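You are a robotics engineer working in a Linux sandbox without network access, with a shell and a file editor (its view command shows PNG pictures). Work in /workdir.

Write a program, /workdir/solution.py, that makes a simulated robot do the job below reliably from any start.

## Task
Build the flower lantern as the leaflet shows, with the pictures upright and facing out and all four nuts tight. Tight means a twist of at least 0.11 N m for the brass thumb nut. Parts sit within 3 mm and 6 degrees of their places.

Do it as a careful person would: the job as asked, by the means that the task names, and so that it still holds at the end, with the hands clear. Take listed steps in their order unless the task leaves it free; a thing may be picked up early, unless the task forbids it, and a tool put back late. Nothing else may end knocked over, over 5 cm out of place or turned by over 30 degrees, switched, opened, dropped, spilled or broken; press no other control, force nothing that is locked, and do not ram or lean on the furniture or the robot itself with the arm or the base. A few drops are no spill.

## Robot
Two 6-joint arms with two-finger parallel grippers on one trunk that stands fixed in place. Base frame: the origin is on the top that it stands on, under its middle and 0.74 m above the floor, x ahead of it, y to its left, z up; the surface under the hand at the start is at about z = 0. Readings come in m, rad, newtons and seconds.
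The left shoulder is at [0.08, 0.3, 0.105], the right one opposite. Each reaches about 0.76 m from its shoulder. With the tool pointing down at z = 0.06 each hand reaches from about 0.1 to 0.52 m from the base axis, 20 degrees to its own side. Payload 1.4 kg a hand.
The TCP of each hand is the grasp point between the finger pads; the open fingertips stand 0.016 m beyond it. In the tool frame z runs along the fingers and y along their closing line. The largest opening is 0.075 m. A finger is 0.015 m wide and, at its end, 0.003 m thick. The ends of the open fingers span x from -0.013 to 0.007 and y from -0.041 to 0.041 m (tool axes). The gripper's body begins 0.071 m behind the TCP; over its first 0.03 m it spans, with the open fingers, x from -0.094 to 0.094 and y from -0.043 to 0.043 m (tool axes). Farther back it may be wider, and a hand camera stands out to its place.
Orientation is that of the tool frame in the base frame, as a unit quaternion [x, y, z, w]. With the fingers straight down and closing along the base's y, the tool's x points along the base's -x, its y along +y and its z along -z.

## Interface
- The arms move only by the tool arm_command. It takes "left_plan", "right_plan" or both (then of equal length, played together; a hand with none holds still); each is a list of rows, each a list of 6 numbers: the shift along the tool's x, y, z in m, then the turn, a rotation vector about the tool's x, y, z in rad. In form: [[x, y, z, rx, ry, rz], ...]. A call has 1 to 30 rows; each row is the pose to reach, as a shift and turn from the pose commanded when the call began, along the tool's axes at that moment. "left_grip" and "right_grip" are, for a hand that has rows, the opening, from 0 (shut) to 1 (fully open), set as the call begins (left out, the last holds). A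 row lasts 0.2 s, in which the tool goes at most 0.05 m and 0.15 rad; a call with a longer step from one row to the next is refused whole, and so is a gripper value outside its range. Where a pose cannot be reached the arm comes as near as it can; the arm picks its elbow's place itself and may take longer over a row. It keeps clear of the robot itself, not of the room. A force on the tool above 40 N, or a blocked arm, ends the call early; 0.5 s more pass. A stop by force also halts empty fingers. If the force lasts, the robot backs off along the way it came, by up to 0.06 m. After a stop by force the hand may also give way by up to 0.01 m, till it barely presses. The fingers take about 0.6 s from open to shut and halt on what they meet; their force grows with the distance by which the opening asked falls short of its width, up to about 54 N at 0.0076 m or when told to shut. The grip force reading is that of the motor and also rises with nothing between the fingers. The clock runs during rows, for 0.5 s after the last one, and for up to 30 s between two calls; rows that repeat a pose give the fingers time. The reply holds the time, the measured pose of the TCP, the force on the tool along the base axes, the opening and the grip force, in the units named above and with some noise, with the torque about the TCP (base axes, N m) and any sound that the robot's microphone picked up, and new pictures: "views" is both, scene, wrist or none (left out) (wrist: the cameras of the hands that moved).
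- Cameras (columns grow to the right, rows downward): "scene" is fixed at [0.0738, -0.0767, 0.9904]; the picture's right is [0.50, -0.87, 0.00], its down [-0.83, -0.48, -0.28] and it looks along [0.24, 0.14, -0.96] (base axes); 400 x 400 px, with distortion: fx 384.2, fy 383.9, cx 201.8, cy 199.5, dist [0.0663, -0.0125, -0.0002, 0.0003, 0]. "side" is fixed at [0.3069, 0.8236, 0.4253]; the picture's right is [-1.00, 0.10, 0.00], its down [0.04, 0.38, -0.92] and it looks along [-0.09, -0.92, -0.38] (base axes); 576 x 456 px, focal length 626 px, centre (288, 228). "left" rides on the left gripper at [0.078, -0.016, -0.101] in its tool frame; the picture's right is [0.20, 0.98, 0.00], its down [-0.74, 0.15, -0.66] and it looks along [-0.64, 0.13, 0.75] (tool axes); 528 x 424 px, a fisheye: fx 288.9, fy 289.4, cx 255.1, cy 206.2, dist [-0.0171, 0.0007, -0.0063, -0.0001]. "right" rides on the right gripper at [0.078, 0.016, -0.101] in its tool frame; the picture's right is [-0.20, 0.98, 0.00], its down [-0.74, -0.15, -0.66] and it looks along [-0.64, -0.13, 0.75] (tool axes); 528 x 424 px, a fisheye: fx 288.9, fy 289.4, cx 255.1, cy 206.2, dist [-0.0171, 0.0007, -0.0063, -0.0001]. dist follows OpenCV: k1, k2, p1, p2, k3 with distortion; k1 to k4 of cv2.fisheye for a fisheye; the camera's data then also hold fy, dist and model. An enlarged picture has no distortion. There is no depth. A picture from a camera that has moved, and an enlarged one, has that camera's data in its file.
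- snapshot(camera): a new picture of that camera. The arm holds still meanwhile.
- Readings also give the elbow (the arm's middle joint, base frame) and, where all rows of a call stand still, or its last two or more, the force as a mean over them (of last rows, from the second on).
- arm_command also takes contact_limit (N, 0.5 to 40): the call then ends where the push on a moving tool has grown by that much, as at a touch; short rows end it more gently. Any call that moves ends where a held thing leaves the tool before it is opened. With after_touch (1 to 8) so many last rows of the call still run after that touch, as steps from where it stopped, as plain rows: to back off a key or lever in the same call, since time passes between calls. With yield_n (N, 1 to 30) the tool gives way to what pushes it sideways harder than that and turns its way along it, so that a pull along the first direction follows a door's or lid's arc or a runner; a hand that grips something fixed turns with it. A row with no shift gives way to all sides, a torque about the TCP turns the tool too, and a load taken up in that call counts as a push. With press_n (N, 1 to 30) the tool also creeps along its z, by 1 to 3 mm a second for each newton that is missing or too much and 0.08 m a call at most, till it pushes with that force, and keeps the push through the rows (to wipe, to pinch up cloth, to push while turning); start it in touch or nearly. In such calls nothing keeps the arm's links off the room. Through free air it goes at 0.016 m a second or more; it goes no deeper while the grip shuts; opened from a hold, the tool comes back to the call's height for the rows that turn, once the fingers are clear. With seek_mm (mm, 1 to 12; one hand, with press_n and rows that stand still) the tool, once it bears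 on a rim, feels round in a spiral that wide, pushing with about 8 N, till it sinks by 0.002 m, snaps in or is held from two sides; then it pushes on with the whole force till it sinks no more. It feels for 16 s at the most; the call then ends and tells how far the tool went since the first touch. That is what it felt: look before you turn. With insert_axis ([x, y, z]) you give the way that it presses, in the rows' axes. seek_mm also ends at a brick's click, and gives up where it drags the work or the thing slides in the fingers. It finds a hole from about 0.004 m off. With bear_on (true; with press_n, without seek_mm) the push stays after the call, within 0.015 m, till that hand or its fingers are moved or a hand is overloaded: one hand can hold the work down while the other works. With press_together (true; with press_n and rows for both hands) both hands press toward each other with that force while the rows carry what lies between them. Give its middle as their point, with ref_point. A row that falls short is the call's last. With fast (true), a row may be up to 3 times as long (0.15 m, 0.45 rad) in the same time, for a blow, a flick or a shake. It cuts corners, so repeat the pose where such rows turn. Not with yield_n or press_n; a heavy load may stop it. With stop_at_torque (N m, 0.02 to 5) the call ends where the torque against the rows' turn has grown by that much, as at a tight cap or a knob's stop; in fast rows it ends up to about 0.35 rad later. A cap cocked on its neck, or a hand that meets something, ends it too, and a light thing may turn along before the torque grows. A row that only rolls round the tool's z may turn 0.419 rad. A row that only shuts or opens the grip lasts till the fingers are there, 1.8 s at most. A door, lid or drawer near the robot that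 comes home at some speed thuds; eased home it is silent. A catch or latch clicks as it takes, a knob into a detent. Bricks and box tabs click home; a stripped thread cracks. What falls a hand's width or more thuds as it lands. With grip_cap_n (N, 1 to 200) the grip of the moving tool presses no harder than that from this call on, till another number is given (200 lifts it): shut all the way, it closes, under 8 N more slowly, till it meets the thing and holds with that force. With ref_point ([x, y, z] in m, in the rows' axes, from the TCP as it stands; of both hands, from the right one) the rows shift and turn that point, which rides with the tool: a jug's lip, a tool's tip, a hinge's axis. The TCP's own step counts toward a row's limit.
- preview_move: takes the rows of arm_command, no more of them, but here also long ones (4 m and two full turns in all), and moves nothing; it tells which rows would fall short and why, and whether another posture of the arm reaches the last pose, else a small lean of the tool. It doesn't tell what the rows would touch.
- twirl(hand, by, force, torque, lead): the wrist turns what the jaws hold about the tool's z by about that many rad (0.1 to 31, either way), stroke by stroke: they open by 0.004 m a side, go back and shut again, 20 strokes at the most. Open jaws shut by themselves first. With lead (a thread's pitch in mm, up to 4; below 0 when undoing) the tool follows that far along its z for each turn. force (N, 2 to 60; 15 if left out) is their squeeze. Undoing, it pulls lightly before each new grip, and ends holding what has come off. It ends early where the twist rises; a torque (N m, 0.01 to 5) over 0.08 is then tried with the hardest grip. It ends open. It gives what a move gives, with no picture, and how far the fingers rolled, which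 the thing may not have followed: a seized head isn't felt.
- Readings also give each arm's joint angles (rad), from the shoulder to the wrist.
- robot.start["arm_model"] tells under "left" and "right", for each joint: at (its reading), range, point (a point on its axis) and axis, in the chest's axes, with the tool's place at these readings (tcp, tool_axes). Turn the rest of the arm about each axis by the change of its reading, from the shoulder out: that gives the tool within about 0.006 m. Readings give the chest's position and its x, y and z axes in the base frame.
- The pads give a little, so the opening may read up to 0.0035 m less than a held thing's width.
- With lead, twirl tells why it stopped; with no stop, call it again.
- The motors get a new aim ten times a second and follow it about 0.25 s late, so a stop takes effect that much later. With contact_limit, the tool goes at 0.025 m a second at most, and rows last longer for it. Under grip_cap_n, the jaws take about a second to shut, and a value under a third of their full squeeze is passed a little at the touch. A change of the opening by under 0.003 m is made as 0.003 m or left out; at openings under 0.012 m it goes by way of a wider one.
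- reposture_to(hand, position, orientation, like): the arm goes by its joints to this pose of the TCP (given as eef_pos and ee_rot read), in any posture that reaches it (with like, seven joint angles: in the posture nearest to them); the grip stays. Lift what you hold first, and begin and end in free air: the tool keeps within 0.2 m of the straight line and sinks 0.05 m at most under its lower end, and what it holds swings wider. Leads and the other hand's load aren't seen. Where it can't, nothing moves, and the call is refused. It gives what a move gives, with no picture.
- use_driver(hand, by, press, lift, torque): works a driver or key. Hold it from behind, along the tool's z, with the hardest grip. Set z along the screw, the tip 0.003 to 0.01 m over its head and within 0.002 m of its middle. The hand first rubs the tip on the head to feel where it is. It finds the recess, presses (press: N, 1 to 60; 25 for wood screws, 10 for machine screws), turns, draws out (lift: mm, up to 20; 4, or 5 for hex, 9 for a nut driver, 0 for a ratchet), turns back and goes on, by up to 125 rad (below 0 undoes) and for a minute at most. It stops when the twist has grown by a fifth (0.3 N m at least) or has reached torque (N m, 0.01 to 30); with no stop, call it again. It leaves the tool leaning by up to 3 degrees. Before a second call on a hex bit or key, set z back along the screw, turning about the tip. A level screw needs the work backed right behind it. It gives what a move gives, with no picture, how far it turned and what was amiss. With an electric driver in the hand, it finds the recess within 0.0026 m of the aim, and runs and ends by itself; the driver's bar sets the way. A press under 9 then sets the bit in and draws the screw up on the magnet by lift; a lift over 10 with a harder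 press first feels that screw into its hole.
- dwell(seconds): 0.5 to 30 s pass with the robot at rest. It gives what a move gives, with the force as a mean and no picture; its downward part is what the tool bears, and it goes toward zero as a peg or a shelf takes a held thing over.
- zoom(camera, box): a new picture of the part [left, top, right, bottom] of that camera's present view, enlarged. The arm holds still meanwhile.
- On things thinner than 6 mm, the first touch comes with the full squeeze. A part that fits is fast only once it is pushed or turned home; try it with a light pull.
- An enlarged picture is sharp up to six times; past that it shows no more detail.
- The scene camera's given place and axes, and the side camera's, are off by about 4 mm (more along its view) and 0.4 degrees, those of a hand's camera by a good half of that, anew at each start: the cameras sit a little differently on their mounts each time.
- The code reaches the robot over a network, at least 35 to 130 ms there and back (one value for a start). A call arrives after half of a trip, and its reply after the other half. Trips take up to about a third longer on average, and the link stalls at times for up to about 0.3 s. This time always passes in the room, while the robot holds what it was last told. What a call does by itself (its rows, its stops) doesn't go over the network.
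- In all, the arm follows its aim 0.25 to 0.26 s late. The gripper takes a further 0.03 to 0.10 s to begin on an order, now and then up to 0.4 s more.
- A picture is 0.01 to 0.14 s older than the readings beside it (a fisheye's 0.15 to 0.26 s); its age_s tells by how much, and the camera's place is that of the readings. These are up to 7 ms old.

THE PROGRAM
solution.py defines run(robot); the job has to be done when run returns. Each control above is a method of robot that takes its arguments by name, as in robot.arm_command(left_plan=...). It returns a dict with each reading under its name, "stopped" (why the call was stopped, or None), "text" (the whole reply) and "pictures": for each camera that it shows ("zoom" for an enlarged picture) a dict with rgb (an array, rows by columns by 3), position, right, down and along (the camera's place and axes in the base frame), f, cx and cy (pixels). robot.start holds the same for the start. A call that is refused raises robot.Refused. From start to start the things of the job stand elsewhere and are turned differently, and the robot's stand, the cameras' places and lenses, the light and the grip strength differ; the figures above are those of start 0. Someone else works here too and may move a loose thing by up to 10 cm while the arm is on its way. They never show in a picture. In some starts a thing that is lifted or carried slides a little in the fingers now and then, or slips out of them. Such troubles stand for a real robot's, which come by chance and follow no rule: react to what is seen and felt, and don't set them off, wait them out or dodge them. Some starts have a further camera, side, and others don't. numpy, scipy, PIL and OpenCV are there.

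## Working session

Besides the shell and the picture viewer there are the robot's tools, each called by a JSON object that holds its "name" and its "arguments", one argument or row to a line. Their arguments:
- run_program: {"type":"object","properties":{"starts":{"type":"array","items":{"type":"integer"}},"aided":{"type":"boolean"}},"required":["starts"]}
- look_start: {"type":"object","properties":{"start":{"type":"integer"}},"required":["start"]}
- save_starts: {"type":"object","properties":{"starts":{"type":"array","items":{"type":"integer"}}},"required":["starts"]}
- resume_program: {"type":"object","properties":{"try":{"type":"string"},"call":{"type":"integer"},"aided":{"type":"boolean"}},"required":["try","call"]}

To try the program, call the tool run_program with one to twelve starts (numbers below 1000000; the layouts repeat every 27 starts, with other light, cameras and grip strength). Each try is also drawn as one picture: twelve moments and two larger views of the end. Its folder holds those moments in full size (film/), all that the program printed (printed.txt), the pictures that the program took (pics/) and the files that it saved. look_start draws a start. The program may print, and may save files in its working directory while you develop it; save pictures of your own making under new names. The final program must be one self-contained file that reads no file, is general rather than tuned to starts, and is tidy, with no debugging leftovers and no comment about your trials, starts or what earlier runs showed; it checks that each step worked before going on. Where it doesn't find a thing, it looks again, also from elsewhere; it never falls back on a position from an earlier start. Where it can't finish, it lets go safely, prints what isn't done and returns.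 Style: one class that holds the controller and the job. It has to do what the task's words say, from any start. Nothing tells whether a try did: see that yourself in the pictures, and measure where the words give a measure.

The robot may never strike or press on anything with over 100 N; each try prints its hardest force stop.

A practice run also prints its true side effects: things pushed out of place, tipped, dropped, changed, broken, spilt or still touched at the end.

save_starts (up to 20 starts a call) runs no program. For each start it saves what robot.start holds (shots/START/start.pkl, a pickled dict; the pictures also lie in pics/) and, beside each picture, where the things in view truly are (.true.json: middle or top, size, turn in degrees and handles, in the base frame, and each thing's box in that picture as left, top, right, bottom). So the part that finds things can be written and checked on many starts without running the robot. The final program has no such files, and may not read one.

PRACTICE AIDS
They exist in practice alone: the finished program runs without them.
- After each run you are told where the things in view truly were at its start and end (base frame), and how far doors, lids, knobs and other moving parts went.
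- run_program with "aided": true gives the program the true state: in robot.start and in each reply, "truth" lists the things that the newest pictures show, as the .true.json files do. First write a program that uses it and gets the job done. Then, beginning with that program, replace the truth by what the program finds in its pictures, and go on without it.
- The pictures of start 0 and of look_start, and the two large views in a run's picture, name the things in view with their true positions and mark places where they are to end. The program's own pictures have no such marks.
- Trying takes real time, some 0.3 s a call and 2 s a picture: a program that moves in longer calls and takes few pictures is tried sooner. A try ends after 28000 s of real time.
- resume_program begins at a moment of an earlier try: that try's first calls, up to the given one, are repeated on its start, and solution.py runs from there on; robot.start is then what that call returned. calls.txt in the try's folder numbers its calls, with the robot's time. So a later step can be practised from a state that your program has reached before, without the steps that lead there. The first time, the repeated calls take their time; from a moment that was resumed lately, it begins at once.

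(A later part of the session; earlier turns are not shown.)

```bash
cd /workdir/dev; cat p4_plan.py
```

```text
    # ------------------------------------------------------------------ planning

    def loose(self, kind):
        return [thing for thing in self.things if thing.kind == kind and thing.state == "loose"]

    def placed(self, kind=None):
        return [thing for thing in self.things if thing.state == "placed" and kind in (None, thing.kind)]

    def free_seats(self, kind):
        """Where the missing parts of a kind belong, in the frame of the lantern's base."""
        top = POCKET_FLOOR + POST_H
        first = dict(candle=pose(Z * RECESS_FLOOR), post=pose([SPAN / 2, SPAN / 2, POCKET_FLOOR]),
                     panel=pose([0, -SPAN / 2, PLATE]), frame=pose(Z * top),
                     nut=pose([SPAN / 2, SPAN / 2, top + FRAME_T]), roof=pose(Z * (top + FRAME_T - LIP_H)))[kind]
        return np.array([seat for seat in spin(2, np.arange(COUNTS[kind]) * np.pi / 2) @ first
                         if all(np.linalg.norm((seat - part.seat)[:3, 3]) > 0.01 for part in self.placed(kind))])

    def free_spots(self, thing):
        """Some poses for setting a thing down, each in many turns: where it is, and the roomiest places on the mat."""
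        radius = np.linalg.norm(thing.shape.corners[:, :2], axis=1).max()
        spots = place(self.mat, MAT_SPOTS[(abs(MAT_SPOTS[:, :2]) < MAT_HALF - radius - 0.015).all(1)])
        room = np.minimum(KDTree(self.obstacles([thing])[:, :2]).query(spots[:, :2])[0] - radius, 0.06)
        picks = [np.r_[thing.pose[:2, 3], self.floor(thing.pose[:3, 3])]]
        for spot in spots[np.argsort(0.05 * spots[:, 0] - room)][:np.sum(room > 0.02)]:
            if len(picks) < 20 and np.linalg.norm(spot - picks, axis=1).min() > 0.035:
                picks.append(spot)
        return np.concatenate([pose(spot) @ spin(2, np.arange(0, 360, 15) * DEG) for spot in picks])

    @staticmethod
    def above(arm, tools, height, lean=2.0):
        """Poses over some others, the fingertips straight up, the hand leaning outward as the wrist needs it."""
        tips = tools[..., :3, 3] + tools[..., :3, 2] * FINGER_END
        outward = unit((tips - FOOT * [1, arm.side, 1]) * [1, 1, 0])
        leans = Rotation.from_rotvec(np.cross(outward, Z).reshape(-1, 3) * lean * height).as_matrix()
        raised = tools.copy()
        raised[..., :3, :3] = leans.reshape(*tips.shape, 3) @ tools[..., :3, :3]
        raised[..., :3, 3] = tips + Z * height - raised[..., :3, 2] * FINGER_END
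        return raised

    def reachable(self, arm, tools):
        """The first of some poses that an arm reaches with ease, or else the one that it reaches best."""
        return tools[np.argmax(np.minimum(self.slack(arm, self.aim(arm, np.array(tools))), 0.02))]

    def strain(self, arm, tools, rise=0.0, drop=0.0):
        """A cost for coming down to poses: low where the joints are well within their ranges and no step has just failed."""
        q = self.aim(arm, np.array([tools, self.above(arm, pose(Z * drop) @ tools, rise)]))
        slack = self.slack(arm, q).min(0)
        cost = 0.06 / (abs(slack) + 0.02) + 0.25 * abs(q[0, ..., 5]) + 0.4 * (not arm.anchors)
        cost = cost + sum(np.exp(-((q[0] - failed) ** 2).sum(-1) / 0.15) for failed in arm.shunned)
        return np.where(slack > 0.025, cost, np.inf)

    def crowding(self, arm, tool, top, cloud, width):
        """A cost for how near an open hand comes to things between two poses."""
        room = self.hand_clearance(arm, np.r_[[tool], line(tool, top, 0.012)], cloud, width)
        return max(0.0, 0.006 / room - 0.75) if room > 0.002 else np.inf

    def plan(self, thing, starts, ends, drop, grasps, costs, start_costs=0.0, end_costs=0.0):
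        """The best way to bring a thing from one of some like poses to one of some others; or None."""
        how, options = HANDLING[thing.kind], []
        for arm in self.arms.values():
            take = self.strain(arm, starts @ grasps[:, None], how.rise) + start_costs
            give = self.strain(arm, ends @ grasps[:, None], drop=drop) + end_costs
            total = costs[:, None, None] + take[:, :, None] + give[:, None]
            options += [(total[g, s, e], arm.name, g, s, e) for g, s, e in np.argwhere(np.isfinite(total))]
        cloud, best = self.obstacles([thing]), None

        @functools.lru_cache(maxsize=None)
        def crowding(name, g, index, giving):
            arm, tool = self.arms[name], (ends if giving else starts)[index] @ grasps[g]
            if giving:
                return self.crowding(arm, tool, pose(Z * drop) @ tool, cloud, how.width + ROOM)
            return self.crowding(arm, tool, self.above(arm, tool, how.rise), cloud, how.gape)

        for cost, name, g, s, e in sorted(options):
            if best and cost >= best.cost:
                break
            for index, giving in ((s, False), (e, True)):
                cost += crowding(name, g, index, giving) if np.isfinite(cost) else 0
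            if cost < (best.cost if best else np.inf):
                best = Record(cost=cost, thing=thing, arm=self.arms[name], grasp=grasps[g], start=starts[s], end=ends[e])
        return best

    def seatings(self, kind):
        """All poses in which a part of a kind fits into a free seat."""
        return (self.base.pose @ self.free_seats(kind)[:, None] @ HANDLING[kind].turns).reshape(-1, 4, 4)

    def plan_seating(self, thing):
        """The best way to bring a thing that stands upright to a seat; or None."""
        how, ends = HANDLING[thing.kind], self.seatings(thing.kind)
        starts = thing.pose @ how.turns
        plan = self.plan(thing, starts, ends, how.drop, how.grasps, how.costs)
        if thing.kind == "nut" and (not plan or plan.cost > 3.5):
            askew = [pose(Z * (NUT_MIDDLE + MM), X * angle * DEG) @ pose(-Z * NUT_MIDDLE) for angle in (0, 7, -7, 14, -14)]
            plan = self.plan(thing, np.concatenate([starts @ tilt for tilt in askew]), ends, how.drop, how.grasps, how.costs,
                             np.repeat([0, 0.7, 0.7, 1.6, 1.6], len(starts)))
        return plan

    def plan_relay(self, thing):
        """The best way to move a thing that stands upright to a place from which it can be brought to a seat; or None."""
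        how, spots, ends = HANDLING[thing.kind], self.free_spots(thing)[24:], self.seatings(thing.kind)
        next_time = np.min([self.strain(arm, spots @ how.grasps[:, None], how.rise)
                            + self.strain(arm, ends @ how.grasps[:, None], drop=how.drop).min(1, keepdims=True)
                            for arm in self.arms.values()], axis=(0, 1))
        return self.plan(thing, thing.pose @ how.turns, spots, 0.03, how.grasps, how.costs, end_costs=next_time)

    def plan_seating_held(self, arm):
        """The best seat for the part that a hand holds, as it now lies in the fingers; or None."""
        how, cloud, ends = HANDLING[arm.held.kind], self.obstacles(), self.seatings(arm.held.kind)
        tools = ends @ inverse(arm.in_hand)
        costs = self.strain(arm, tools, drop=how.drop - 0.004)
        for i in np.flatnonzero(np.isfinite(costs)):
            costs[i] += self.crowding(arm, tools[i], pose(Z * how.drop) @ tools[i], cloud, how.width + ROOM)
        return Record(cost=costs.min(), thing=arm.held, arm=arm, end=ends[costs.argmin()]) if np.isfinite(costs.min()) else None

    def plan_tipping(self, thing):
        """The best way to tip a thing a quarter turn toward upright, or else to lay it where that can be done; or None.

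        The hand leans one way as it takes the thing and the other way as it lets go.
        """
        def grasps(tilt, leans):
            return inverse(resting(kind, tilt)) @ np.array([
                grasp((way.along + 0.0025 * (lean < -20), 0), heading * DEG, lean * DEG, way.tips) for heading, lean in leans])

        kind, cloud = thing.kind, self.obstacles([thing])
        how, way, lying = HANDLING[kind], TIPPING[kind], resting(kind, np.pi / 2)
        tipping, plain = [(0, -32), (180, 47)], list(itertools.product((0, 180), range(-20, 35, 10)))
        tilt = np.pi if tilt_of(thing.pose) > 135 * DEG else np.pi / 2
        either_end = np.array([np.eye(4), pose(Z * POST_H, X * np.pi)])
        starts = thing.pose @ (how.turns if tilt == np.pi else either_end[:2 if kind == "post" else 1])
        spots = self.free_spots(thing)
        next_time = np.full(len(spots), np.inf)
        for arm, held in itertools.product(self.arms.values(), grasps(np.pi / 2, tipping)):
            costs, hand = self.strain(arm, spots @ lying @ held, how.rise), gripper_shape(arm.side, round(how.gape / MM) + 10)
            for i in np.flatnonzero(costs < np.minimum(next_time, 2.5)):
                at = spots[i:i + 1] @ lying
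                if self.clearance([(hand, at @ held), (thing.shape, at)], cloud, floor=False) > 0.012:
                    next_time[i] = costs[i]
        tipped = pose(Z * 0.002 * (kind != "post")) @ spots @ resting(kind, tilt - way.angle)
        return (self.plan(thing, starts, tipped, 0.03, grasps(tilt, tipping), np.zeros(2), end_costs=np.minimum(next_time, 5) * (tilt == np.pi))
                or self.plan(thing, starts, spots @ resting(kind, tilt), 0.03, grasps(tilt, plain), np.zeros(len(plain)), end_costs=next_time))

    @staticmethod
    def overreach(points):
        """How far some points lie beyond the range in which an arm turns the lantern's nuts with ease."""
        feet = np.array([FOOT[:2] * [1, side] for side in HANDS.values()])
        return np.maximum(np.linalg.norm(points[..., None, :2] - feet, axis=-1).min(-1) - EASY_REACH, 0)

    def plan_steering(self, part):
        """How best to move the lantern, by a part of it, so that it suits the next part; or None.

        It is drawn away from that part and toward an arm; for a panel it is also turned till its empty sides can be reached.
        """
        middle, turning = self.base.pose[:3, 3], part.kind == "panel"
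        shifts = np.array(list(itertools.product(*[np.arange(-12, 13) * 0.005] * 2, [0])))
        cloud = place(inverse(self.base.pose), self.obstacles([self.base, *self.placed()]))[:, :2]
        room = KDTree(cloud).query(shifts[:, :2], p=2 if turning else np.inf)[0] - BASE * (0.71 if turning else 0.5)
        centres = place(level(self.base.pose), shifts)
        room = np.minimum(room, (MAT_HALF - 0.07 - abs(place(inverse(self.mat), centres)[:, :2])).min(1))
        others = np.array([thing.pose[:3, 3] for thing in (self.loose("nut") if turning else []) + [part]])
        apart = np.minimum(np.linalg.norm(centres[:, None] - others, axis=2), 0.15).min(1)
        centre = centres[np.argmax(3 * np.minimum(room, 0.008) + 0.3 * apart - 0.2 * self.overreach(centres)
                                   - 0.04 * np.linalg.norm(shifts, axis=1))]
        if not turning and np.linalg.norm(centre - middle) < 0.012:
            return None
        half = 20 * turning
        bases = pose(centre) @ spin(2, np.arange(-half, half + 1) * 10 * DEG) @ pose(-middle) @ self.base.pose
        costs = 0.02 * abs(np.arange(-half, half + 1))
        if turning:
            how = HANDLING["panel"]
            tools = bases[:, None, None] @ self.free_seats("panel")[:, None] @ how.grasps
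            seating = np.min([(self.strain(arm, tools, drop=how.drop) + self.strain(arm, part.pose @ how.grasps, how.rise)
                               + how.costs).min(2) for arm in self.arms.values()], axis=0)
            costs = costs + np.minimum(seating, seating.min() + 4).sum(1)
        best = None
        for handle, arm in itertools.product(self.placed("frame") or self.placed("panel") or self.placed("post"), self.arms.values()):
            how, cloud = HANDLING[handle.kind], self.obstacles([handle])
            grasps = (how.turns[:, None] @ how.grasps).reshape(-1, 4, 4)
            strain = self.strain(arm, bases[:, None] @ handle.on_base @ grasps, how.rise)
            strain[half] = np.maximum(strain[half], self.strain(arm, handle.pose @ grasps, how.rise))
            worst = np.r_[np.maximum.accumulate(strain[half::-1])[:0:-1], np.maximum.accumulate(strain[half:])]
            total = costs[:, None] + 0.4 * (worst + np.tile(how.costs, len(how.turns))) + 1.5 * (not arm.anchors)
            for g in np.argsort(total.min(0)):
                end, tool = np.argmin(total[:, g]), handle.pose @ grasps[g]
                if total[end, g] >= (best.cost if best else np.inf):
                    break
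                cost = total[end, g] + self.crowding(arm, tool, self.above(arm, tool, how.rise), cloud, how.gape)
                if cost < (best.cost if best else np.inf):
                    best = Record(cost=cost, thing=handle, arm=arm, grasp=grasps[g], start=handle.pose,
                                  bases=bases[np.linspace(half, end, abs(end - half) + 1).round().astype(int)])
        return best

    def plan_stroke(self, arm, axis):
        """The clockwise turn of the tool round a nut on its rod that runs it down the fastest; or None.

        Its rows are spaced so that no joint moves fast enough to take the fingers off the nut's axis.
        """
        radial, best = axis - FOOT * [1, arm.side, 1], None
        headings = np.arctan2(radial[1], radial[0]) + np.arange(120, -121, -2.5) * DEG
        for lean in range(0, 34, 3):
            tools = pose(axis) @ spin(2, headings) @ grasp((0, 0), 0, lean * DEG, 0.0045)
            q = self.aim(arm, tools)
            lengths = (abs(np.gradient(q, axis=0)) / STROKE_STEPS).max(1)
            runs, count = ndimage.label((self.slack(arm, q) > 0.035) & (lengths < 0.3))
            for inside in (np.flatnonzero(runs == run + 1) for run in range(count)):
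                angle, reached = headings[inside[0]] - headings[inside[-1]], np.cumsum(lengths[inside])
                pace = angle / (reached[-1] + 6)
                if angle > 60 * DEG and (not best or pace > best.pace):
                    rows = np.searchsorted(reached, np.linspace(reached[0], reached[-1], int(reached[-1]) + 2))
                    best = Record(arm=arm, pace=pace, angle=angle, tools=tools[inside[rows]])
        return best
```

```bash
cd /workdir/dev; cat p5_job.py
```

```text
    # ------------------------------------------------------------------ keeping track of things

    def refit(self, arm, thing, views, doubt, at=None):
        """Locates a thing anew, within some doubt of where it was. Returns whether it was seen there."""
        at = thing.pose if at is None else at
        fit = self.fit(thing, views, at, doubt + carried(self.eye_cov(arm), (at - self.eye(arm))[:3, 3]))
        if fit.share >= SEEN:
            thing.pose = fit.pose
            if thing.state == "placed":
                thing.on_base = inverse(self.base.pose) @ fit.pose
        return fit.share >= SEEN

    def refit_lantern(self, arm, views, shift=0.001):
        """Locates the lantern anew by its base and, once that is on, its frame. Returns whether it was seen."""
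        seen = False
        for part in self.placed("frame") + [self.base]:
            on_base = inverse(self.base.pose) @ part.pose
            standing = pose([*self.base.pose[:2, 3], MAT_TOP], Z * yaw_of(self.base.pose)) @ on_base
            for doubt in [0.4 * MM] if seen else [shift, shift + 0.004, shift + 0.01]:
                if self.refit(arm, part, views, flat(doubt, doubt / 0.06), standing):
                    part.on_base, seen = on_base, True
                    self.put(self.base, part.pose @ inverse(on_base))
                    break
        return seen

    def view_lantern(self, arm, *subjects, shift=0.001):
        """Looks at the lantern and at some points, and locates it. Returns the pictures."""
        views = self.look(arm, *subjects or [place(self.base.pose, prism(square(BASE), 0, ROD_TOP))])
        if not self.refit_lantern(arm, views, shift):
            raise Trouble("the lantern is not where it was", self.base)
        return views

    def holds(self, arm):
        return arm.held is not None and arm.opening > HANDLING[arm.held.kind].width * 0.8 - MM

    def check_hold(self, arm):
        if not self.holds(arm):
            raise Trouble(f"the {arm.held.kind} is not in the fingers")

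    def held_pose(self, arm):
        return self.tool(arm) @ arm.in_hand

    def fit_held(self, arm, views, shifts, angles, sunk=0.0):
        """Fits the held thing, with doubts in millimetres and degrees in the plane of the pads and out of it."""
        tool = self.tool(arm)
        at = pose(sunk * unit(tool[:3, 1] * tool[2, 1] - Z)) @ self.eye(arm) @ arm.in_eye
        doubt = spread(np.take(shifts, [0, 1, 0]) * MM, np.take(angles, [1, 0, 1]) * DEG, tool)
        return self.fit(arm.held, views, at, carried(doubt, at[:3, 3] - place(tool, Z * 0.005)))

    def refit_held(self, arm, views):
        """Measures how the held thing lies in the fingers, where it may have slid."""
        self.check_hold(arm)
        stayed = self.fit_held(arm, views, (0.3, 0.08), (0.3, 0.05))
        depth = place(self.held_pose(arm), arm.held.shape.corners)[:, 2].max() - place(self.tool(arm), Z * FINGER_END)[2]
        slides = np.arange(-0.004, depth, 0.004) if stayed.share < 0.8 else [0.0]
        slid = max((self.fit_held(arm, views, (2.5, 0.08), (3, 0.05), sunk) for sunk in slides), key=lambda fit: fit.share)
        best = slid if slid.share > stayed.share + 0.06 and slid.count > 30 else stayed
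        if best.share < 0.3 and best.count > 30:
            raise Trouble(f"the {arm.held.kind} is not seen in the fingers")
        arm.in_hand = inverse(self.tool(arm)) @ best.pose
        if best is slid:
            arm.in_eye = inverse(self.eye(arm)) @ best.pose

    # ------------------------------------------------------------------ taking and letting go

    def park(self, arm):
        """Takes a hand out of the way of the other one and of the scene camera."""
        if abs(arm.q - PARKED).max() > 0.1:
            self.travel(arm, self.tool(arm, PARKED))

    def call_up(self, arm):
        """Makes an arm the one that works."""
        self.park(next(other for other in self.arms.values() if other is not arm))
        self.working = arm
        if arm.anchors < ANCHORS:
            self.calibrate(arm)

    def take(self, plan):
        """Comes down on a thing, located once more from close by, and grips it."""
        arm, thing, how = plan.arm, plan.thing, HANDLING[plan.thing.kind]
        self.call_up(arm)
        in_stand, before = thing.kind == "panel" and thing.state == "loose", thing.pose
        top = self.above(arm, plan.start @ plan.grasp, how.rise)
        lookouts = [pose(-back * in_stand * before[:3, 1]) @ top for back in (0.04, 0.03, 0.02, 0.01, 0.0)]
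        self.travel(arm, self.reachable(arm, lookouts), how.gape)
        if thing.state == "placed":
            self.view_lantern(arm)
        elif not self.relocate(thing, self.look(arm, place(before, thing.shape.corners)), self.guesses(thing.kind, before),
                               carried(self.eye_cov(arm), (before - self.eye(arm))[:3, 3])):
            raise Trouble(f"the {thing.kind} is not where it was", thing)
        start = min(thing.pose @ how.turns @ inverse(before) @ plan.start, key=lambda at: np.linalg.norm(gap(at, plan.start)[3:]))
        if np.linalg.norm(gap(start, plan.start)[3:]) > 12 * DEG:
            raise Trouble(f"the {thing.kind} lies otherwise than it seemed")
        target = start @ plan.grasp
        if not (self.settle(arm, self.above(arm, target, how.rise), np.array([2, 2, 4]) * MM)
                and self.glide(arm, target, stride=0.01, hold=0)):
            raise Trouble(f"the {arm.name} hand does not get to the {thing.kind}")
        self.settle(arm, target, np.array([0.8, 0.8, 1.2]) * MM, tries=5)
        if np.linalg.norm((self.tool(arm) - target)[:3, 3]) > 0.005:
            raise Trouble(f"the {arm.name} hand is held up on its way down to the {thing.kind}")
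        arm.held, arm.in_hand = thing, inverse(plan.grasp)
        thing.home, thing.tries, thing.shape = start, 0, SHAPES[thing.kind]
        if in_stand:
            self.holder("stand", start)
        self.grip(arm, 0, how.force, rows=4)
        self.check_hold(arm)
        views = self.look(arm, place(start, thing.shape.corners))
        arm.in_eye = inverse(self.eye(arm)) @ self.tool(arm) @ centred(inverse(self.tool(arm)) @ start, plan.grasp)
        fit = self.fit_held(arm, views, (0.4, 0.8), (0.25, 0.6))
        if fit.share >= SEEN:
            arm.in_eye = inverse(self.eye(arm)) @ fit.pose
        arm.in_hand = inverse(self.tool(arm)) @ self.eye(arm) @ arm.in_eye

    def withdraw(self, arm, height):
        """Raises the fingertips straight up."""
        tops = [self.above(arm, self.tool(arm), height, lean) for lean in (2, 3, 1, 4, 0, 6, -2)]
        self.glide(arm, self.reachable(arm, tops))

    def lift(self, arm):
        """Lifts what a hand has taken clear of where it stood."""
        arm.held.state = "held"
        self.withdraw(arm, 0.025)
        self.check_hold(arm)

    def release(self, arm, rise=True):
        """Opens the fingers and rises from what they held."""
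        how, arm.held = HANDLING[arm.held.kind], None
        self.grip(arm, how.width + ROOM)
        if rise:
            self.withdraw(arm, how.rise)

    def guesses(self, kind, at):
        """The shapes and poses that a loose thing may have if it seems to be at some pose, each with its doubt."""
        if kind == "panel":
            return [(SHAPES[rack], at, flat(0.005, 4 * DEG)) for rack in RACKS]
        if kind == "base":
            poses = [(at, flat(0.006, 5 * DEG))]
        elif kind == "frame":
            poses = [(at, spread([0.004, 0.004, 0.003], np.array([2.5, 2.5, 4]) * DEG))]
        elif kind == "roof":
            poses = [(at, flat(0.004, 4 * DEG))] + [(at @ spin(2, yaw * DEG), spread([0.004, 0.004, 0.002], np.array([6, 6, 10]) * DEG))
                                                    for yaw in (0, 30, -30)]
        elif kind == "post" and tilt_of(at) < 30 * DEG:
            poses = [(at @ spin(2, yaw * DEG), flat(0.003, 10 * DEG)) for yaw in (0, 30, -30)]
        elif kind == "post":
            doubts = flat(0.005, 6 * DEG), spread([0.005, 0.005, 0.004], 6 * DEG)
            poses = [(at, carried(doubt, -at[:3, 2] * POST_H / 2)) for doubt in doubts]
        else:
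            middle = place(at, Z * TIPPING[kind].middle)
            floor = pose([*middle[:2], self.floor(middle)])
            poses = [(floor @ resting(kind, tilt), flat(0.004, 0.1 * DEG)) for tilt in ((0, np.pi) if kind == "nut" else (0,))]
            poses += [(floor @ spin(2, yaw * DEG) @ resting(kind, np.pi / 2), flat(0.004, 15 * DEG)) for yaw in range(0, 360, 45)]
        return [(SHAPES[kind], at, doubt) for at, doubt in poses]

    def flame_met(self, views, at):
        """How well pictures bear out the orange of the flame of a candle at some pose, from -1 to 1."""
        flame, wax = place(at, FLAME), [(at, SHAPES["candle"].solids[0], 0.0)]
        return sum(np.mean((2 * self.paint(view, view.rgb[..., 0] > 2 * view.rgb[..., 2], flame) - 1)
                           * ~self.hidden(view.pose[:3, 3], flame, wax)) / len(views) for view in views)

    def relocate(self, thing, views, guesses, blur=0.0):
        """Takes the best fit from some guesses for a thing's pose. Returns whether it was seen."""
        fits = [(self.fit(thing, views, at, doubt + blur), thing.shape) for thing.shape, at, doubt in guesses]
        best, thing.shape = max(fits, key=lambda entry: entry[0].share + (
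            0.2 * self.flame_met(views, entry[0].pose) if thing.kind == "candle" else 0))
        self.put(thing, best.pose)
        return best.share >= SEEN and best.count > 30

    def set_down(self, arm, end):
        """Carries the held thing over a pose, lowers it there and lets go."""
        thing = arm.held
        self.travel(arm, pose(Z * 0.03) @ end @ inverse(arm.in_hand))
        self.refit_held(arm, self.look(arm, place(self.held_pose(arm), thing.shape.corners)))
        for attempt in range(5 if thing.kind in ("post", "panel") else 0):
            shifted = end @ pose(Y * (0, 1, -1, 2, -2)[attempt] * 0.7 * MM)
            if self.enter(arm, np.array([pose(Z * (STAND_H + 0.003)), pose(Z * 0.005)]) @ shifted, [0 * Z], (0.5, 0.4, 1.5)) < 0.003:
                break
        self.lower(arm, end, 0, stride=0.008)
        self.settle(arm, end @ inverse(arm.in_hand), np.array([3, 3, 1]) * MM, tries=3)
        thing.pose, thing.state, thing.seat = self.held_pose(arm), "loose", None
        self.release(arm)

    def set_aside(self, plan):
        """Takes a loose thing and sets it down as planned, where it falls onto its nearest side or end."""
        thing = plan.thing
        self.take(plan)
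        self.lift(plan.arm)
        self.set_down(plan.arm, plan.end)
        if thing.kind in TIPPING:
            middle = place(thing.pose, Z * TIPPING[thing.kind].middle)
            floor = pose([*middle[:2], self.floor(middle)], Z * np.arctan2(-thing.pose[0, 1], thing.pose[1, 1]))
            thing.pose = floor @ resting(thing.kind, np.round(tilt_of(thing.pose) / (np.pi / 2)) * np.pi / 2)

    def steer(self, plan):
        """Slides the lantern over the mat, holding it by one of its parts."""
        arm, handle = plan.arm, plan.thing
        self.take(plan)
        self.drag(arm, pose(Z * 0.0015) @ plan.bases @ handle.on_base @ inverse(arm.in_hand))
        self.put(self.base, level(self.held_pose(arm) @ inverse(handle.on_base)))
        self.release(arm)
        self.view_lantern(arm, shift=0.003)

    # ------------------------------------------------------------------ fitting parts into the lantern

    def sight(self, arm, seat):
        """Measures the held part and its seat in the same pictures. Returns the seat's pose."""
        part = arm.held
        corners = place(self.held_pose(arm), part.shape.corners)
        views = self.view_lantern(arm, np.r_[corners, corners - Z * 0.025])
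        self.refit_held(arm, views)
        goal = self.base.pose @ seat
        if part.kind == "panel":
            posts = sorted(self.placed("post"), key=lambda post: np.linalg.norm(post.pose[:3, 3] - goal[:3, 3]))[:2]
            ends = []
            for post in posts:
                self.refit(arm, post, views, flat(0.4 * MM, DEG), self.base.pose @ post.seat)
                inward = max((X, Y, -X, -Y), key=lambda axis: (post.pose[:3, :3] @ axis) @ (goal - post.pose)[:3, 3])
                ends.append(place(post.pose, inward * (CORE + POST) / 4 + Z * POST_H))
            along = (ends[1] - ends[0]) * np.sign((ends[1] - ends[0]) @ goal[:3, 0])
            goal = pose([*np.mean(ends, 0)[:2], goal[2, 3]], Z * np.arctan2(along[1], along[0]))
        return goal

    def lower(self, arm, goal, height, **options):
        """Moves the held part to a height over a goal."""
        self.glide(arm, pose(Z * height) @ goal @ inverse(arm.in_hand), **options)

    def enter(self, arm, way, points, within):
        """Lines some points of the held part up at the first pose of a way, and follows it. Returns how far they lag."""
        way, points = way @ inverse(arm.in_hand), place(arm.in_hand, points)
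        if not self.settle(arm, way[0], np.array(within) * MM, points, way[0] @ arm.in_hand):
            return np.inf
        self.glide(arm, *way[1:], stride=0.003, lead=0.8)
        return (place(self.tool(arm), points) - place(way[-1], points))[:, 2].max()

    def pass_gate(self, arm, goal, gate):
        """Lowers the held part into a mouth that lies at some height over its goal. Returns whether it went in."""
        kind, how = arm.held.kind, HANDLING[arm.held.kind]
        if kind != "panel":
            points = prism(square(SPAN), 0, 0)[::2] if kind == "frame" else [0 * Z]
            way, within = np.array([pose(Z * (gate + 0.0025)), pose(Z * (gate - 0.0055))]) @ goal, 0.5 * how.play / MM
            return self.enter(arm, way, points, (within, within, 1.5)) < 0.003 + 0.1 * how.rest
        side = np.sign(arm.in_hand[0, 0])
        corner = X * side * PANEL / 2

        def tilted(*stops):
            return np.array([goal @ pose(corner + X * side * out * MM + Z * (gate - depth * MM), Y * side * tilt * DEG)
                             @ pose(-corner) for tilt, out, depth in stops])

        return (self.enter(arm, tilted((6, -1.5, -2.5), (6, -1.5, 5.5)), [corner], (1, 0.25, 1.5)) < 0.003 and
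                self.enter(arm, tilted((6, -0.5, 5.5), (6, 2, 6), (2, 2, 7), (0, 1, 8)), [-corner], (2, 0.3, 1.5)) < 0.003)

    def sink(self, arm, goal, *heights):
        """Lets the held part down by stages to some heights over its goal. Returns whether it followed."""
        for height in heights:
            self.lower(arm, goal, height, stride=0.008)
            if self.stopped or (self.held_pose(arm) - goal)[2, 3] > max(height, 0) + 0.004:
                return False
        return True

    def insert(self, arm, seat):
        """Carries the held part over its seat and down into it, looking before each mouth and at the end."""
        part, how, misses = arm.held, HANDLING[arm.held.kind], 0

        def over(goal, height, aside=0.0):
            return pose(Z * height) @ goal @ inverse(arm.in_hand) @ pose(Y * arm.side * aside)

        heights = how.drop + np.linspace(how.spare, -0.004, 6)
        self.travel(arm, self.reachable(arm, [over(self.base.pose @ seat, height, how.aside) for height in heights]))
        for _ in range(16):
            goal = self.sight(arm, seat)
            off = place(self.held_pose(arm), part.shape.corners) - place(goal, part.shape.corners)
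            height, astray = off[:, 2].max(), np.linalg.norm(off[:, :2].mean(0))
            if height < how.rest + 0.002 and astray < 0.003:
                return
            gates = [gate for gate in how.gates if gate < height + 0.0025]
            if astray > 0.005:
                clear = how.gates[0] + 0.007
                self.glide(arm, pose(Z * max(clear - off[:, 2].min(), 0)) @ self.tool(arm),
                           over(goal, clear + MM, how.aside), over(goal, clear), stride=0.005)
            elif not gates:
                self.lower(arm, goal, how.rest - 0.004)
            else:
                dither = unit((goal - self.eye(arm))[:3, 3] * [1, 1, 0]) * how.play * (0, 0, 1, -1, 2, -2)[misses % 6]
                if not (self.pass_gate(arm, pose(dither) @ goal, gates[0]) and (gates[0] < 0.01 or self.sink(
                        arm, goal, *[gates[0] - 0.018] * (gates[0] > 0.03), gates[1] + 0.005 if gates[1:] else -0.001))):
                    misses, up = misses + 1, gates[0] + 0.008 - (self.held_pose(arm) - goal)[2, 3]
                    self.glide(arm, pose(Z * max(up, 0.004)) @ self.tool(arm), stride=0.005)
        raise Trouble(f"the {part.kind} does not go into its place")

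    def install(self, plan):
        """Takes a part unless it is held, puts it in its seat, lets go and checks that it is there."""
        arm, part, how = plan.arm, plan.thing, HANDLING[plan.thing.kind]
        seat = inverse(self.base.pose) @ plan.end
        if not arm.held:
            self.take(plan)
            self.lift(arm)
        self.call_up(arm)
        part.seat, part.tries = seat, part.tries + 1
        self.insert(arm, seat)
        part.state, part.on_base = "placed", pose(Z * how.rest) @ seat
        self.put(self.base, self.base.pose)
        self.release(arm, rise=part.kind != "nut")
        views = self.view_lantern(arm, place(part.pose, part.shape.corners))
        if not self.refit(arm, part, views, spread(0.7 * MM, DEG)):
            raise Trouble(f"the {part.kind} is not seen in its place", part)

    # ------------------------------------------------------------------ the nuts

    def swing(self, arm, tools, width):
        """Sets the fingers and then swings the tool briskly through some poses. Returns the twist left in the wrist."""
        q = self.aim(arm, tools)
        q += arm.bias + STICTION * np.tanh(np.diff(np.r_[[arm.q], q], axis=0) / 0.01)
        corners = np.r_[[self.joints(arm, arm.command)], q]
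        self.follow(arm, corners, stride=0.14, hold=0, width=width, fast=True, grip_cap_n=200)
        return abs(self.joints(arm, arm.command) - arm.q)[5] * STIFFNESS[5]

    def tighten(self, arm, tool, press):
        """Turns a seated nut with the hardest grip, pressing the lantern onto the mat. Returns the greatest twist."""
        self.grip(arm, 0, rows=3)
        inward = unit((self.base.pose - tool)[:3, 3] * [1, 1, 0])
        start, axis, twists = self.tool(arm), pose(place(tool, [-0.001, 0, 0.011])), [0.0]
        for angle in np.arange(0, 50, 5) * DEG:
            q = self.aim(arm, axis @ spin(2, -angle) @ inverse(axis) @ start)
            slope = np.array([gap(self.forward(arm, q), self.forward(arm, q + step)) for step in 1e-5 * np.eye(6)]) / 1e-5
            if not self.follow(arm, [q + slope[:, :3] @ (press * (0.1 * inward - Z)) / STIFFNESS], hold=0):
                break
            twists.append(-arm.side * (q - arm.q)[5] * STIFFNESS[5])
            if twists[-1] > TWIST_ENOUGH or (max(twists) > TWIST_FIRM and twists[-1] < max(twists) - 0.01):
                break
        self.twists = twists
        self.follow(arm, [arm.q])
        self.grip(arm, 2 * NUT + ROOM)
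        return max(twists)

    def run_down(self, arm, stroke, height):
        """Turns a nut with a light grip for up to three strokes. Returns how high it should be then, and whether it went freely."""
        rows, pitch = stroke.tools, THREAD_PITCH * stroke.angle / (2 * np.pi)
        for _ in range(np.clip(round(max(height, 0.5 * MM) / pitch), 1, 3)):
            rows = pose(-Z * min(pitch, height)) @ rows
            twist = self.swing(arm, rows[1:], 2 * NUT - 0.0037)
            if self.stopped or arm.opening < arm.width + 0.7 * MM or twist > TWIST_SEATED and height < pitch + 1.5 * MM:
                self.grip(arm, 2 * NUT + ROOM)
                return height, False
            self.swing(arm, rows[-2::-1], 2 * NUT + ROOM)
            height = max(height - pitch, 0.0)
        return height, True

    def screw(self, arm, nut):
        """Runs a nut down its rod, stroke by stroke, and tightens it once it resists or sinks no further."""
        before, free, slips, twists = np.inf, True, 0, []
        for _ in range(30):
            views = self.view_lantern(arm, place(nut.pose, nut.shape.corners), shift=0.002)
            rod = self.base.pose @ nut.seat
            guess = pose(Z * np.clip((nut.pose - rod)[2, 3], 0, NUT_START)) @ rod
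            if not self.refit(arm, nut, views, spread([0.4 * MM, 0.4 * MM, MM], 0.1 * DEG), guess):
                raise Trouble("a nut is not seen on its rod", nut)
            height = max((nut.pose - rod)[2, 3], 0.0)
            stroke = self.plan_stroke(arm, np.r_[nut.pose[:2, 3], rod[2, 3] + height])
            if not stroke or len(twists) == len(PRESSES) or slips > 3:
                break
            rows = stroke.tools
            self.glide(arm, *rows[:np.argmin([np.linalg.norm(gap(self.tool(arm), row)) for row in rows]) + 1][::-1], width=2 * NUT + ROOM)
            if height < 1.5 * MM and (not free or height > before - 0.15 * MM):
                self.settle(arm, rows[1], np.array([0.7, 0.7, 1.5]) * MM, tries=4)
                twists.append(self.tighten(arm, rows[1], PRESSES[len(twists)]))
                nut.tight = twists[-1] > TWIST_ENOUGH or np.sum(np.array(twists) > TWIST_FIRM) > 1
                if nut.tight:
                    return self.withdraw(arm, 0.03)
                before, free = np.inf, twists[-1] < TWIST_SEATED
            else:
                before, (height, free) = height, self.run_down(arm, stroke, height)
                slips += not free and height > 3 * MM
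                nut.on_base = pose(Z * height) @ nut.seat
                self.put(self.base, self.base.pose)
        raise Trouble("a nut does not become tight")
```

```bash
cd /workdir/dev; cat p7_top.py p3_look.py
```

```text
    # ------------------------------------------------------------------ the job

    def fasten(self, nut):
        """Screws a nut tight, with the hand that is at work if that does it about as well as the other."""
        axis = (self.base.pose @ nut.seat)[:3, 3] + Z * NUT_START
        strokes = [stroke for arm in self.arms.values() if (stroke := self.plan_stroke(arm, axis))]
        if not strokes:
            raise Trouble("a nut cannot be turned where it is")
        stroke = max(strokes, key=lambda stroke: stroke.pace * (1.5 if stroke.arm is self.working else 1))
        arm, tool = stroke.arm, stroke.tools[len(stroke.tools) // 2]
        self.call_up(arm)
        if np.linalg.norm((self.tool(arm) - tool)[:3, 3]) > 0.02:
            self.travel(arm, self.above(arm, tool, 0.02), HANDLING["nut"].gape)
        self.screw(arm, nut)

    def put_back(self, arm):
        """Sets the held thing down where it was taken from."""
        thing = arm.held
        self.call_up(arm)
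        self.set_down(arm, thing.home)
        thing.state = "lost"

    def advance(self, kind):
        """Takes the next step toward having all parts of a kind in the lantern."""
        if self.lost("base"):
            raise Trouble("the lantern's base is not found")
        for arm in self.arms.values():
            if arm.held:
                plan = arm.held.seat is not None and arm.held.tries < 3 and self.plan_seating_held(arm)
                return self.install(plan) if plan else self.put_back(arm)
        for nut in self.placed("nut"):
            if not nut.tight:
                return self.fasten(nut)
        for part in sorted(self.loose(kind), key=lambda thing: thing.pose[0, 3]):
            if kind in TIPPING and tilt_of(part.pose) > 30 * DEG:
                plan = self.plan_tipping(part)
                if plan:
                    return self.set_aside(plan)
                continue
            plan = self.plan_seating(part)
            awkward = not plan or plan.cost > (AWKWARD.get(kind, 9) if self.placed("panel") else 9)
            if not self.steered and (awkward or kind == "nut" and self.overreach(self.base.pose[:3, 3]) > 0.025):
                steering = self.plan_steering(part)
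                if steering:
                    self.steered = True
                    return self.steer(steering)
            if plan:
                self.steered = False
                return self.install(plan)
        for part in self.loose(kind) * (kind != "panel"):
            if tilt_of(part.pose) < 30 * DEG and (plan := self.plan_relay(part)):
                return self.set_aside(plan)
        raise Trouble(f"no {kind} can be brought to its place", *self.loose(kind)[-1:])

    def undone(self):
        """The kinds of parts that are not all in place yet, or not tight, in the leaflet's order."""
        return [kind for kind in HANDLING
                if sum(kind != "nut" or part.tight for part in self.placed(kind)) < COUNTS[kind]]

    def make_safe(self, lost):
        """After a failed step: lets go of what has not been lifted, takes the hand clear, and notes what is lost."""
        arm = self.working
        if arm and arm.held and not (arm.held.state == "held" and self.holds(arm)):
            thing = arm.held
            thing.pose = self.held_pose(arm) if thing.state == "held" else thing.pose
            (self.base if thing.state == "placed" else thing).state = "lost"
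            self.release(arm, rise=False)
        elif arm and not arm.held and arm.width < 2 * NUT:
            self.grip(arm, 2 * NUT + ROOM)
        if lost:
            lost.state = "lost"
        for candle in self.placed("candle") if self.lost("base") and len(self.placed("panel")) < 3 else []:
            candle.state = "lost"
        if arm:
            arm.shunned.append(self.joints(arm, arm.command))
            self.rise(arm)

    def build(self):
        """Goes through the leaflet's steps; after one that fails, it goes on from what is then seen."""
        self.find_mat()
        attempts = collections.Counter()
        while self.undone():
            stage = sum(1 + part.tight for part in self.placed())
            attempts[stage] += 1
            for arm in self.arms.values():
                arm.shunned *= attempts[stage] > 1
            if attempts[stage] > ATTEMPTS:
                raise Trouble("the same step keeps failing")
            try:
                if self.lost():
                    self.survey()
                for kind in self.undone()[:1]:
                    self.advance(kind)
            except self.failures as failure:
                print("Trying again:", failure)
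                self.make_safe(getattr(failure, "lost", None))

    def clear_away(self):
        """Puts back whatever is held and takes both hands away."""
        for arm in sorted(self.arms.values(), key=lambda arm: arm is not self.working):
            try:
                if arm.held:
                    self.put_back(arm)
                self.park(arm)
            except self.failures:
                if arm.held:
                    self.release(arm, rise=False)
                self.rise(arm)

    def run(self):
        try:
            self.build()
        except self.failures as failure:
            print("Giving up:", failure)
        self.clear_away()
        print("Not done: " + ", ".join(self.undone()) if self.undone() else "The lantern is built.")


def run(robot):
    LanternBuilder(robot).run()
    # ------------------------------------------------------------------ looking

    def zoom(self, lens, points):
        """An enlarged picture that shows some points, as far as the camera sees them; or None."""
        pixels = self.project(lens, points)
        low, high = np.clip(pixels.min(0) - 4, 0, lens.size), np.clip(pixels.max(0) + 4, 0, lens.size)
        if (high - low).min() < 6:
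            return None
        side = np.clip((high - low).max(), lens.size.max() / 6, 330)
        corner = np.clip((low + high - side) / 2, 0.5, lens.size - side - 0.5)
        reply = self.robot.zoom(camera=lens.camera, box=[*corner.tolist(), *(corner + side).tolist()])
        return self.make_view(lens.camera, reply["pictures"]["zoom"])

    def look(self, arm, *subjects):
        """Pictures from a hand's camera: a wide one that places it on the grid, and one of each set of points."""
        time.sleep(0.25)
        lens = arm.lens
        lens.pose = self.eye(arm)
        spots = place(self.mat, MAT_SPOTS)
        pixels = self.project(lens, spots)
        spots = spots[((pixels > [60, 0]) & (pixels < lens.size - [60, 100])).all(1)]
        spots = spots[~self.hidden(lens.pose[:3, 3], spots, self.blockers() + self.hand_blockers(arm))]
        spots = spots[np.argsort(np.linalg.norm(spots - lens.pose[:3, 3], axis=1))[:120]]
        wide = self.zoom(lens, spots) if len(spots) > 5 else None
        views = [view for view in [wide] + [self.zoom(lens, points) for points in subjects] if view]
        if not views:
            return []
        arm.looks += 1
        arm.mount = nudge(arm.mount, gap(arm.mount, inverse(arm.read) @ views[0].read) / arm.looks)
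        self.set_reading(arm, views[0].read @ inverse(arm.mount))
        if wide:
            wide.pose, prior = self.eye(arm), self.eye_cov(arm) + spread(0.1 * MM, 0.03 * DEG)
            fit = self.fit_grid(wide, prior)
            if fit:
                self.anchor(arm, wide, fit, prior)
        for view in views:
            view.pose, view.hand = self.eye(arm), self.hand_blockers(arm)
        return views

    def anchor(self, arm, view, fit, prior):
        """Settles which lines of the grid a camera sees, and learns from that where it is.

        Where the arm's model leaves a doubt, the green has to end at the mat's outline.
        """
        def outline_met(at):
            view.pose = at
            inside, outside, beyond = [place(self.mat, [MAT_EDGES[:, :3] + MAT_EDGES[:, 6:9] * out * MM]) for out in (-5, 5, 15)]
            return np.sum(self.paint(view, green, inside) * self.paint(view, ~green, outside)
                          - self.paint(view, green, outside) - self.paint(view, green, beyond))

        poses = [pose(self.mat[:3, :2] @ cells * PITCH) @ fit.pose for cells in itertools.product(range(-4, 5), repeat=2)]
        steps, green = np.array([gap(view.pose, at) for at in poses]), self.is_green(view.rgb)
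        misses = (steps @ inverse(prior + inverse(fit.information + np.eye(6))) * steps).sum(1)
        best, second = np.argsort(misses)[:2]
        if misses[second] < 4 * misses[best] + 60:
            scores = np.array([outline_met(at) for at in poses]) - 0.1 * misses
            second, best = np.argsort(scores)[-2:]
            if scores[best] < scores[second] + 6:
                return
        if misses[best] > 25:
            arm.cov[PLAY, PLAY] += np.eye(6) * (0.3 * DEG) ** 2
        self.learn(arm, poses[best], fit.information)
        arm.anchors, arm.green = arm.anchors + 1, np.median(view.rgb[green], axis=0)

    def blockers(self, *skip):
        """The solids of the things, which may hide something from a camera."""
        held = {id(arm.held): self.held_pose(arm) for arm in self.arms.values() if arm.held}
        return [(held.get(id(thing), thing.pose), planes, 0.5 * MM) for thing in self.things
                if thing.state != "lost" and not any(thing is other for other in skip) for planes in thing.shape.solids]

    def hand_blockers(self, arm):
        return [(self.tool(arm), planes, 1.5 * MM) for planes in gripper_shape(arm.side, round(arm.opening / MM)).solids[:5]]

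    def vantages(self, arm, points, weights):
        """Poses from which a hand's camera looks at some points, and for each which of them it shows well."""
        count, radial = 1500, points - FOOT * [1, arm.side, 1]
        pick = self.rng.choice(len(points), size=count, p=weights / weights.sum())
        tools = leaning([0, 0, 0], np.arctan2(radial[pick, 1], radial[pick, 0]) + self.rng.normal(0, 0.9, count),
                        self.rng.uniform(-0.1, 0.6, count)) @ spin(0, self.rng.uniform(-0.25, 0.25, count))
        tools[:, :3, 3] = points[pick] - np.einsum("nij,nj->ni", tools[:, :3, :3], arm.mount[:3, 3] + np.outer(
            self.rng.uniform(0.17, 0.4, count), unit(np.array([-0.33, 0, 0.94]))))
        cloud, tools = self.obstacles(arm=arm), tools[self.slack(arm, self.aim(arm, tools)) > 0.07]
        clear = (tool for tool in tools if self.hand_clearance(arm, tool[None], cloud) > 0.025)
        tools, shown = np.array(list(itertools.islice(clear, 150))), []
        for arm.lens.pose in tools @ arm.mount if len(tools) else []:
            pixels, sight = self.project(arm.lens, points), arm.lens.pose[:3, 3] - points
            shown.append(((pixels > [105, 10]) & (pixels < [415, 215])).all(1) * np.clip(
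                (0.55 - np.linalg.norm(sight, axis=1)) / 0.15, 0, 1) * (unit(sight)[:, 2] > 0.45))
        return tools, np.reshape(shown, (len(tools), len(points)))

    def scan(self, arm, tool, shown):
        """Takes a hand to a vantage and keeps its picture of the table for the search for parts."""
        self.travel(arm, tool, None if arm.held else FULL_OPENING)
        spots = place(self.mat, TABLE_SPOTS)
        anchors, views = arm.anchors, self.look(arm, np.r_[spots[shown > 0], spots[shown > 0] + 0.09 * Z])
        if views and (arm.anchors > anchors or anchors >= ANCHORS):
            self.keep(views[-1], arm.green)
            self.unseen *= 1 - 0.6 * shown * ~self.hidden(self.eye(arm)[:3, 3], spots + 0.01 * Z, self.blockers())

    def calibrate(self, arm):
        """Learns an arm's errors from views of the mat out of postures that differ widely."""
        on_mat = (abs(TABLE_SPOTS[:, :2]) < MAT_HALF - 0.02).all(1)
        tools, shown = self.vantages(arm, place(self.mat, TABLE_SPOTS), 1.0 * on_mat)
        angles, grid, novelty = self.aim(arm, tools), np.minimum(shown @ on_mat / 70, 1) ** 2, np.full(len(tools), 2.0)
        for _ in range(2 * ANCHORS):
            novelty *= self.slack(arm, self.aim(arm, tools)) > 0.02
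            index = np.argmax(grid * novelty * np.sqrt(shown @ (self.unseen * (on_mat + 0.3))))
            self.scan(arm, tools[index], shown[index])
            if arm.anchors >= ANCHORS:
                return
            novelty = np.minimum(novelty, np.linalg.norm((angles - angles[index]) * [2, 1, 1, 2, 2, 1], axis=1))
        raise Trouble(f"the {arm.name} camera cannot be placed on the mat's grid")

    def explore(self):
        """Looks where the table has been seen the least, with the hand that sees the most of that."""
        options = []
        for arm in self.arms.values():
            tools, shown = self.vantages(arm, place(self.mat, TABLE_SPOTS), self.unseen)
            gains = shown @ self.unseen * (2 if arm is self.working else 1)
            options += [(gains[i], arm.name, tools[i], shown[i]) for i in np.argsort(gains)[-1:]]
        _, name, tool, shown = max(options, key=lambda option: option[0])
        known = self.arms[name].anchors >= ANCHORS
        self.call_up(self.arms[name])
        if known:
            self.scan(self.arms[name], tool, shown)

    def rise(self, arm):
        """Lifts a hand straight out of whatever it is among, and what it holds over the lantern's rods."""
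        at = self.tool(arm)
        height = MAT_TOP + ROD_TOP + 0.008 - self.held_pose(arm)[2, 3] if arm.held else min(0.03, 0.17 - at[2, 3])
        lifted = self.reachable(arm, [pose(Z * max(height, 0.0) * share) @ at for share in (1, 0.95, 0.9, 0.7, 0.4, 0)])
        high = leaning([*at[:2, 3], max(0.23, lifted[2, 3])], np.arctan2(-at[1, 0], -at[0, 0]), 27 * DEG)
        way = np.r_[line(at, lifted, 0.01), line(lifted, high, 0.03)]
        self.follow(arm, self.aim(arm, way) + arm.bias, hold=0)
```

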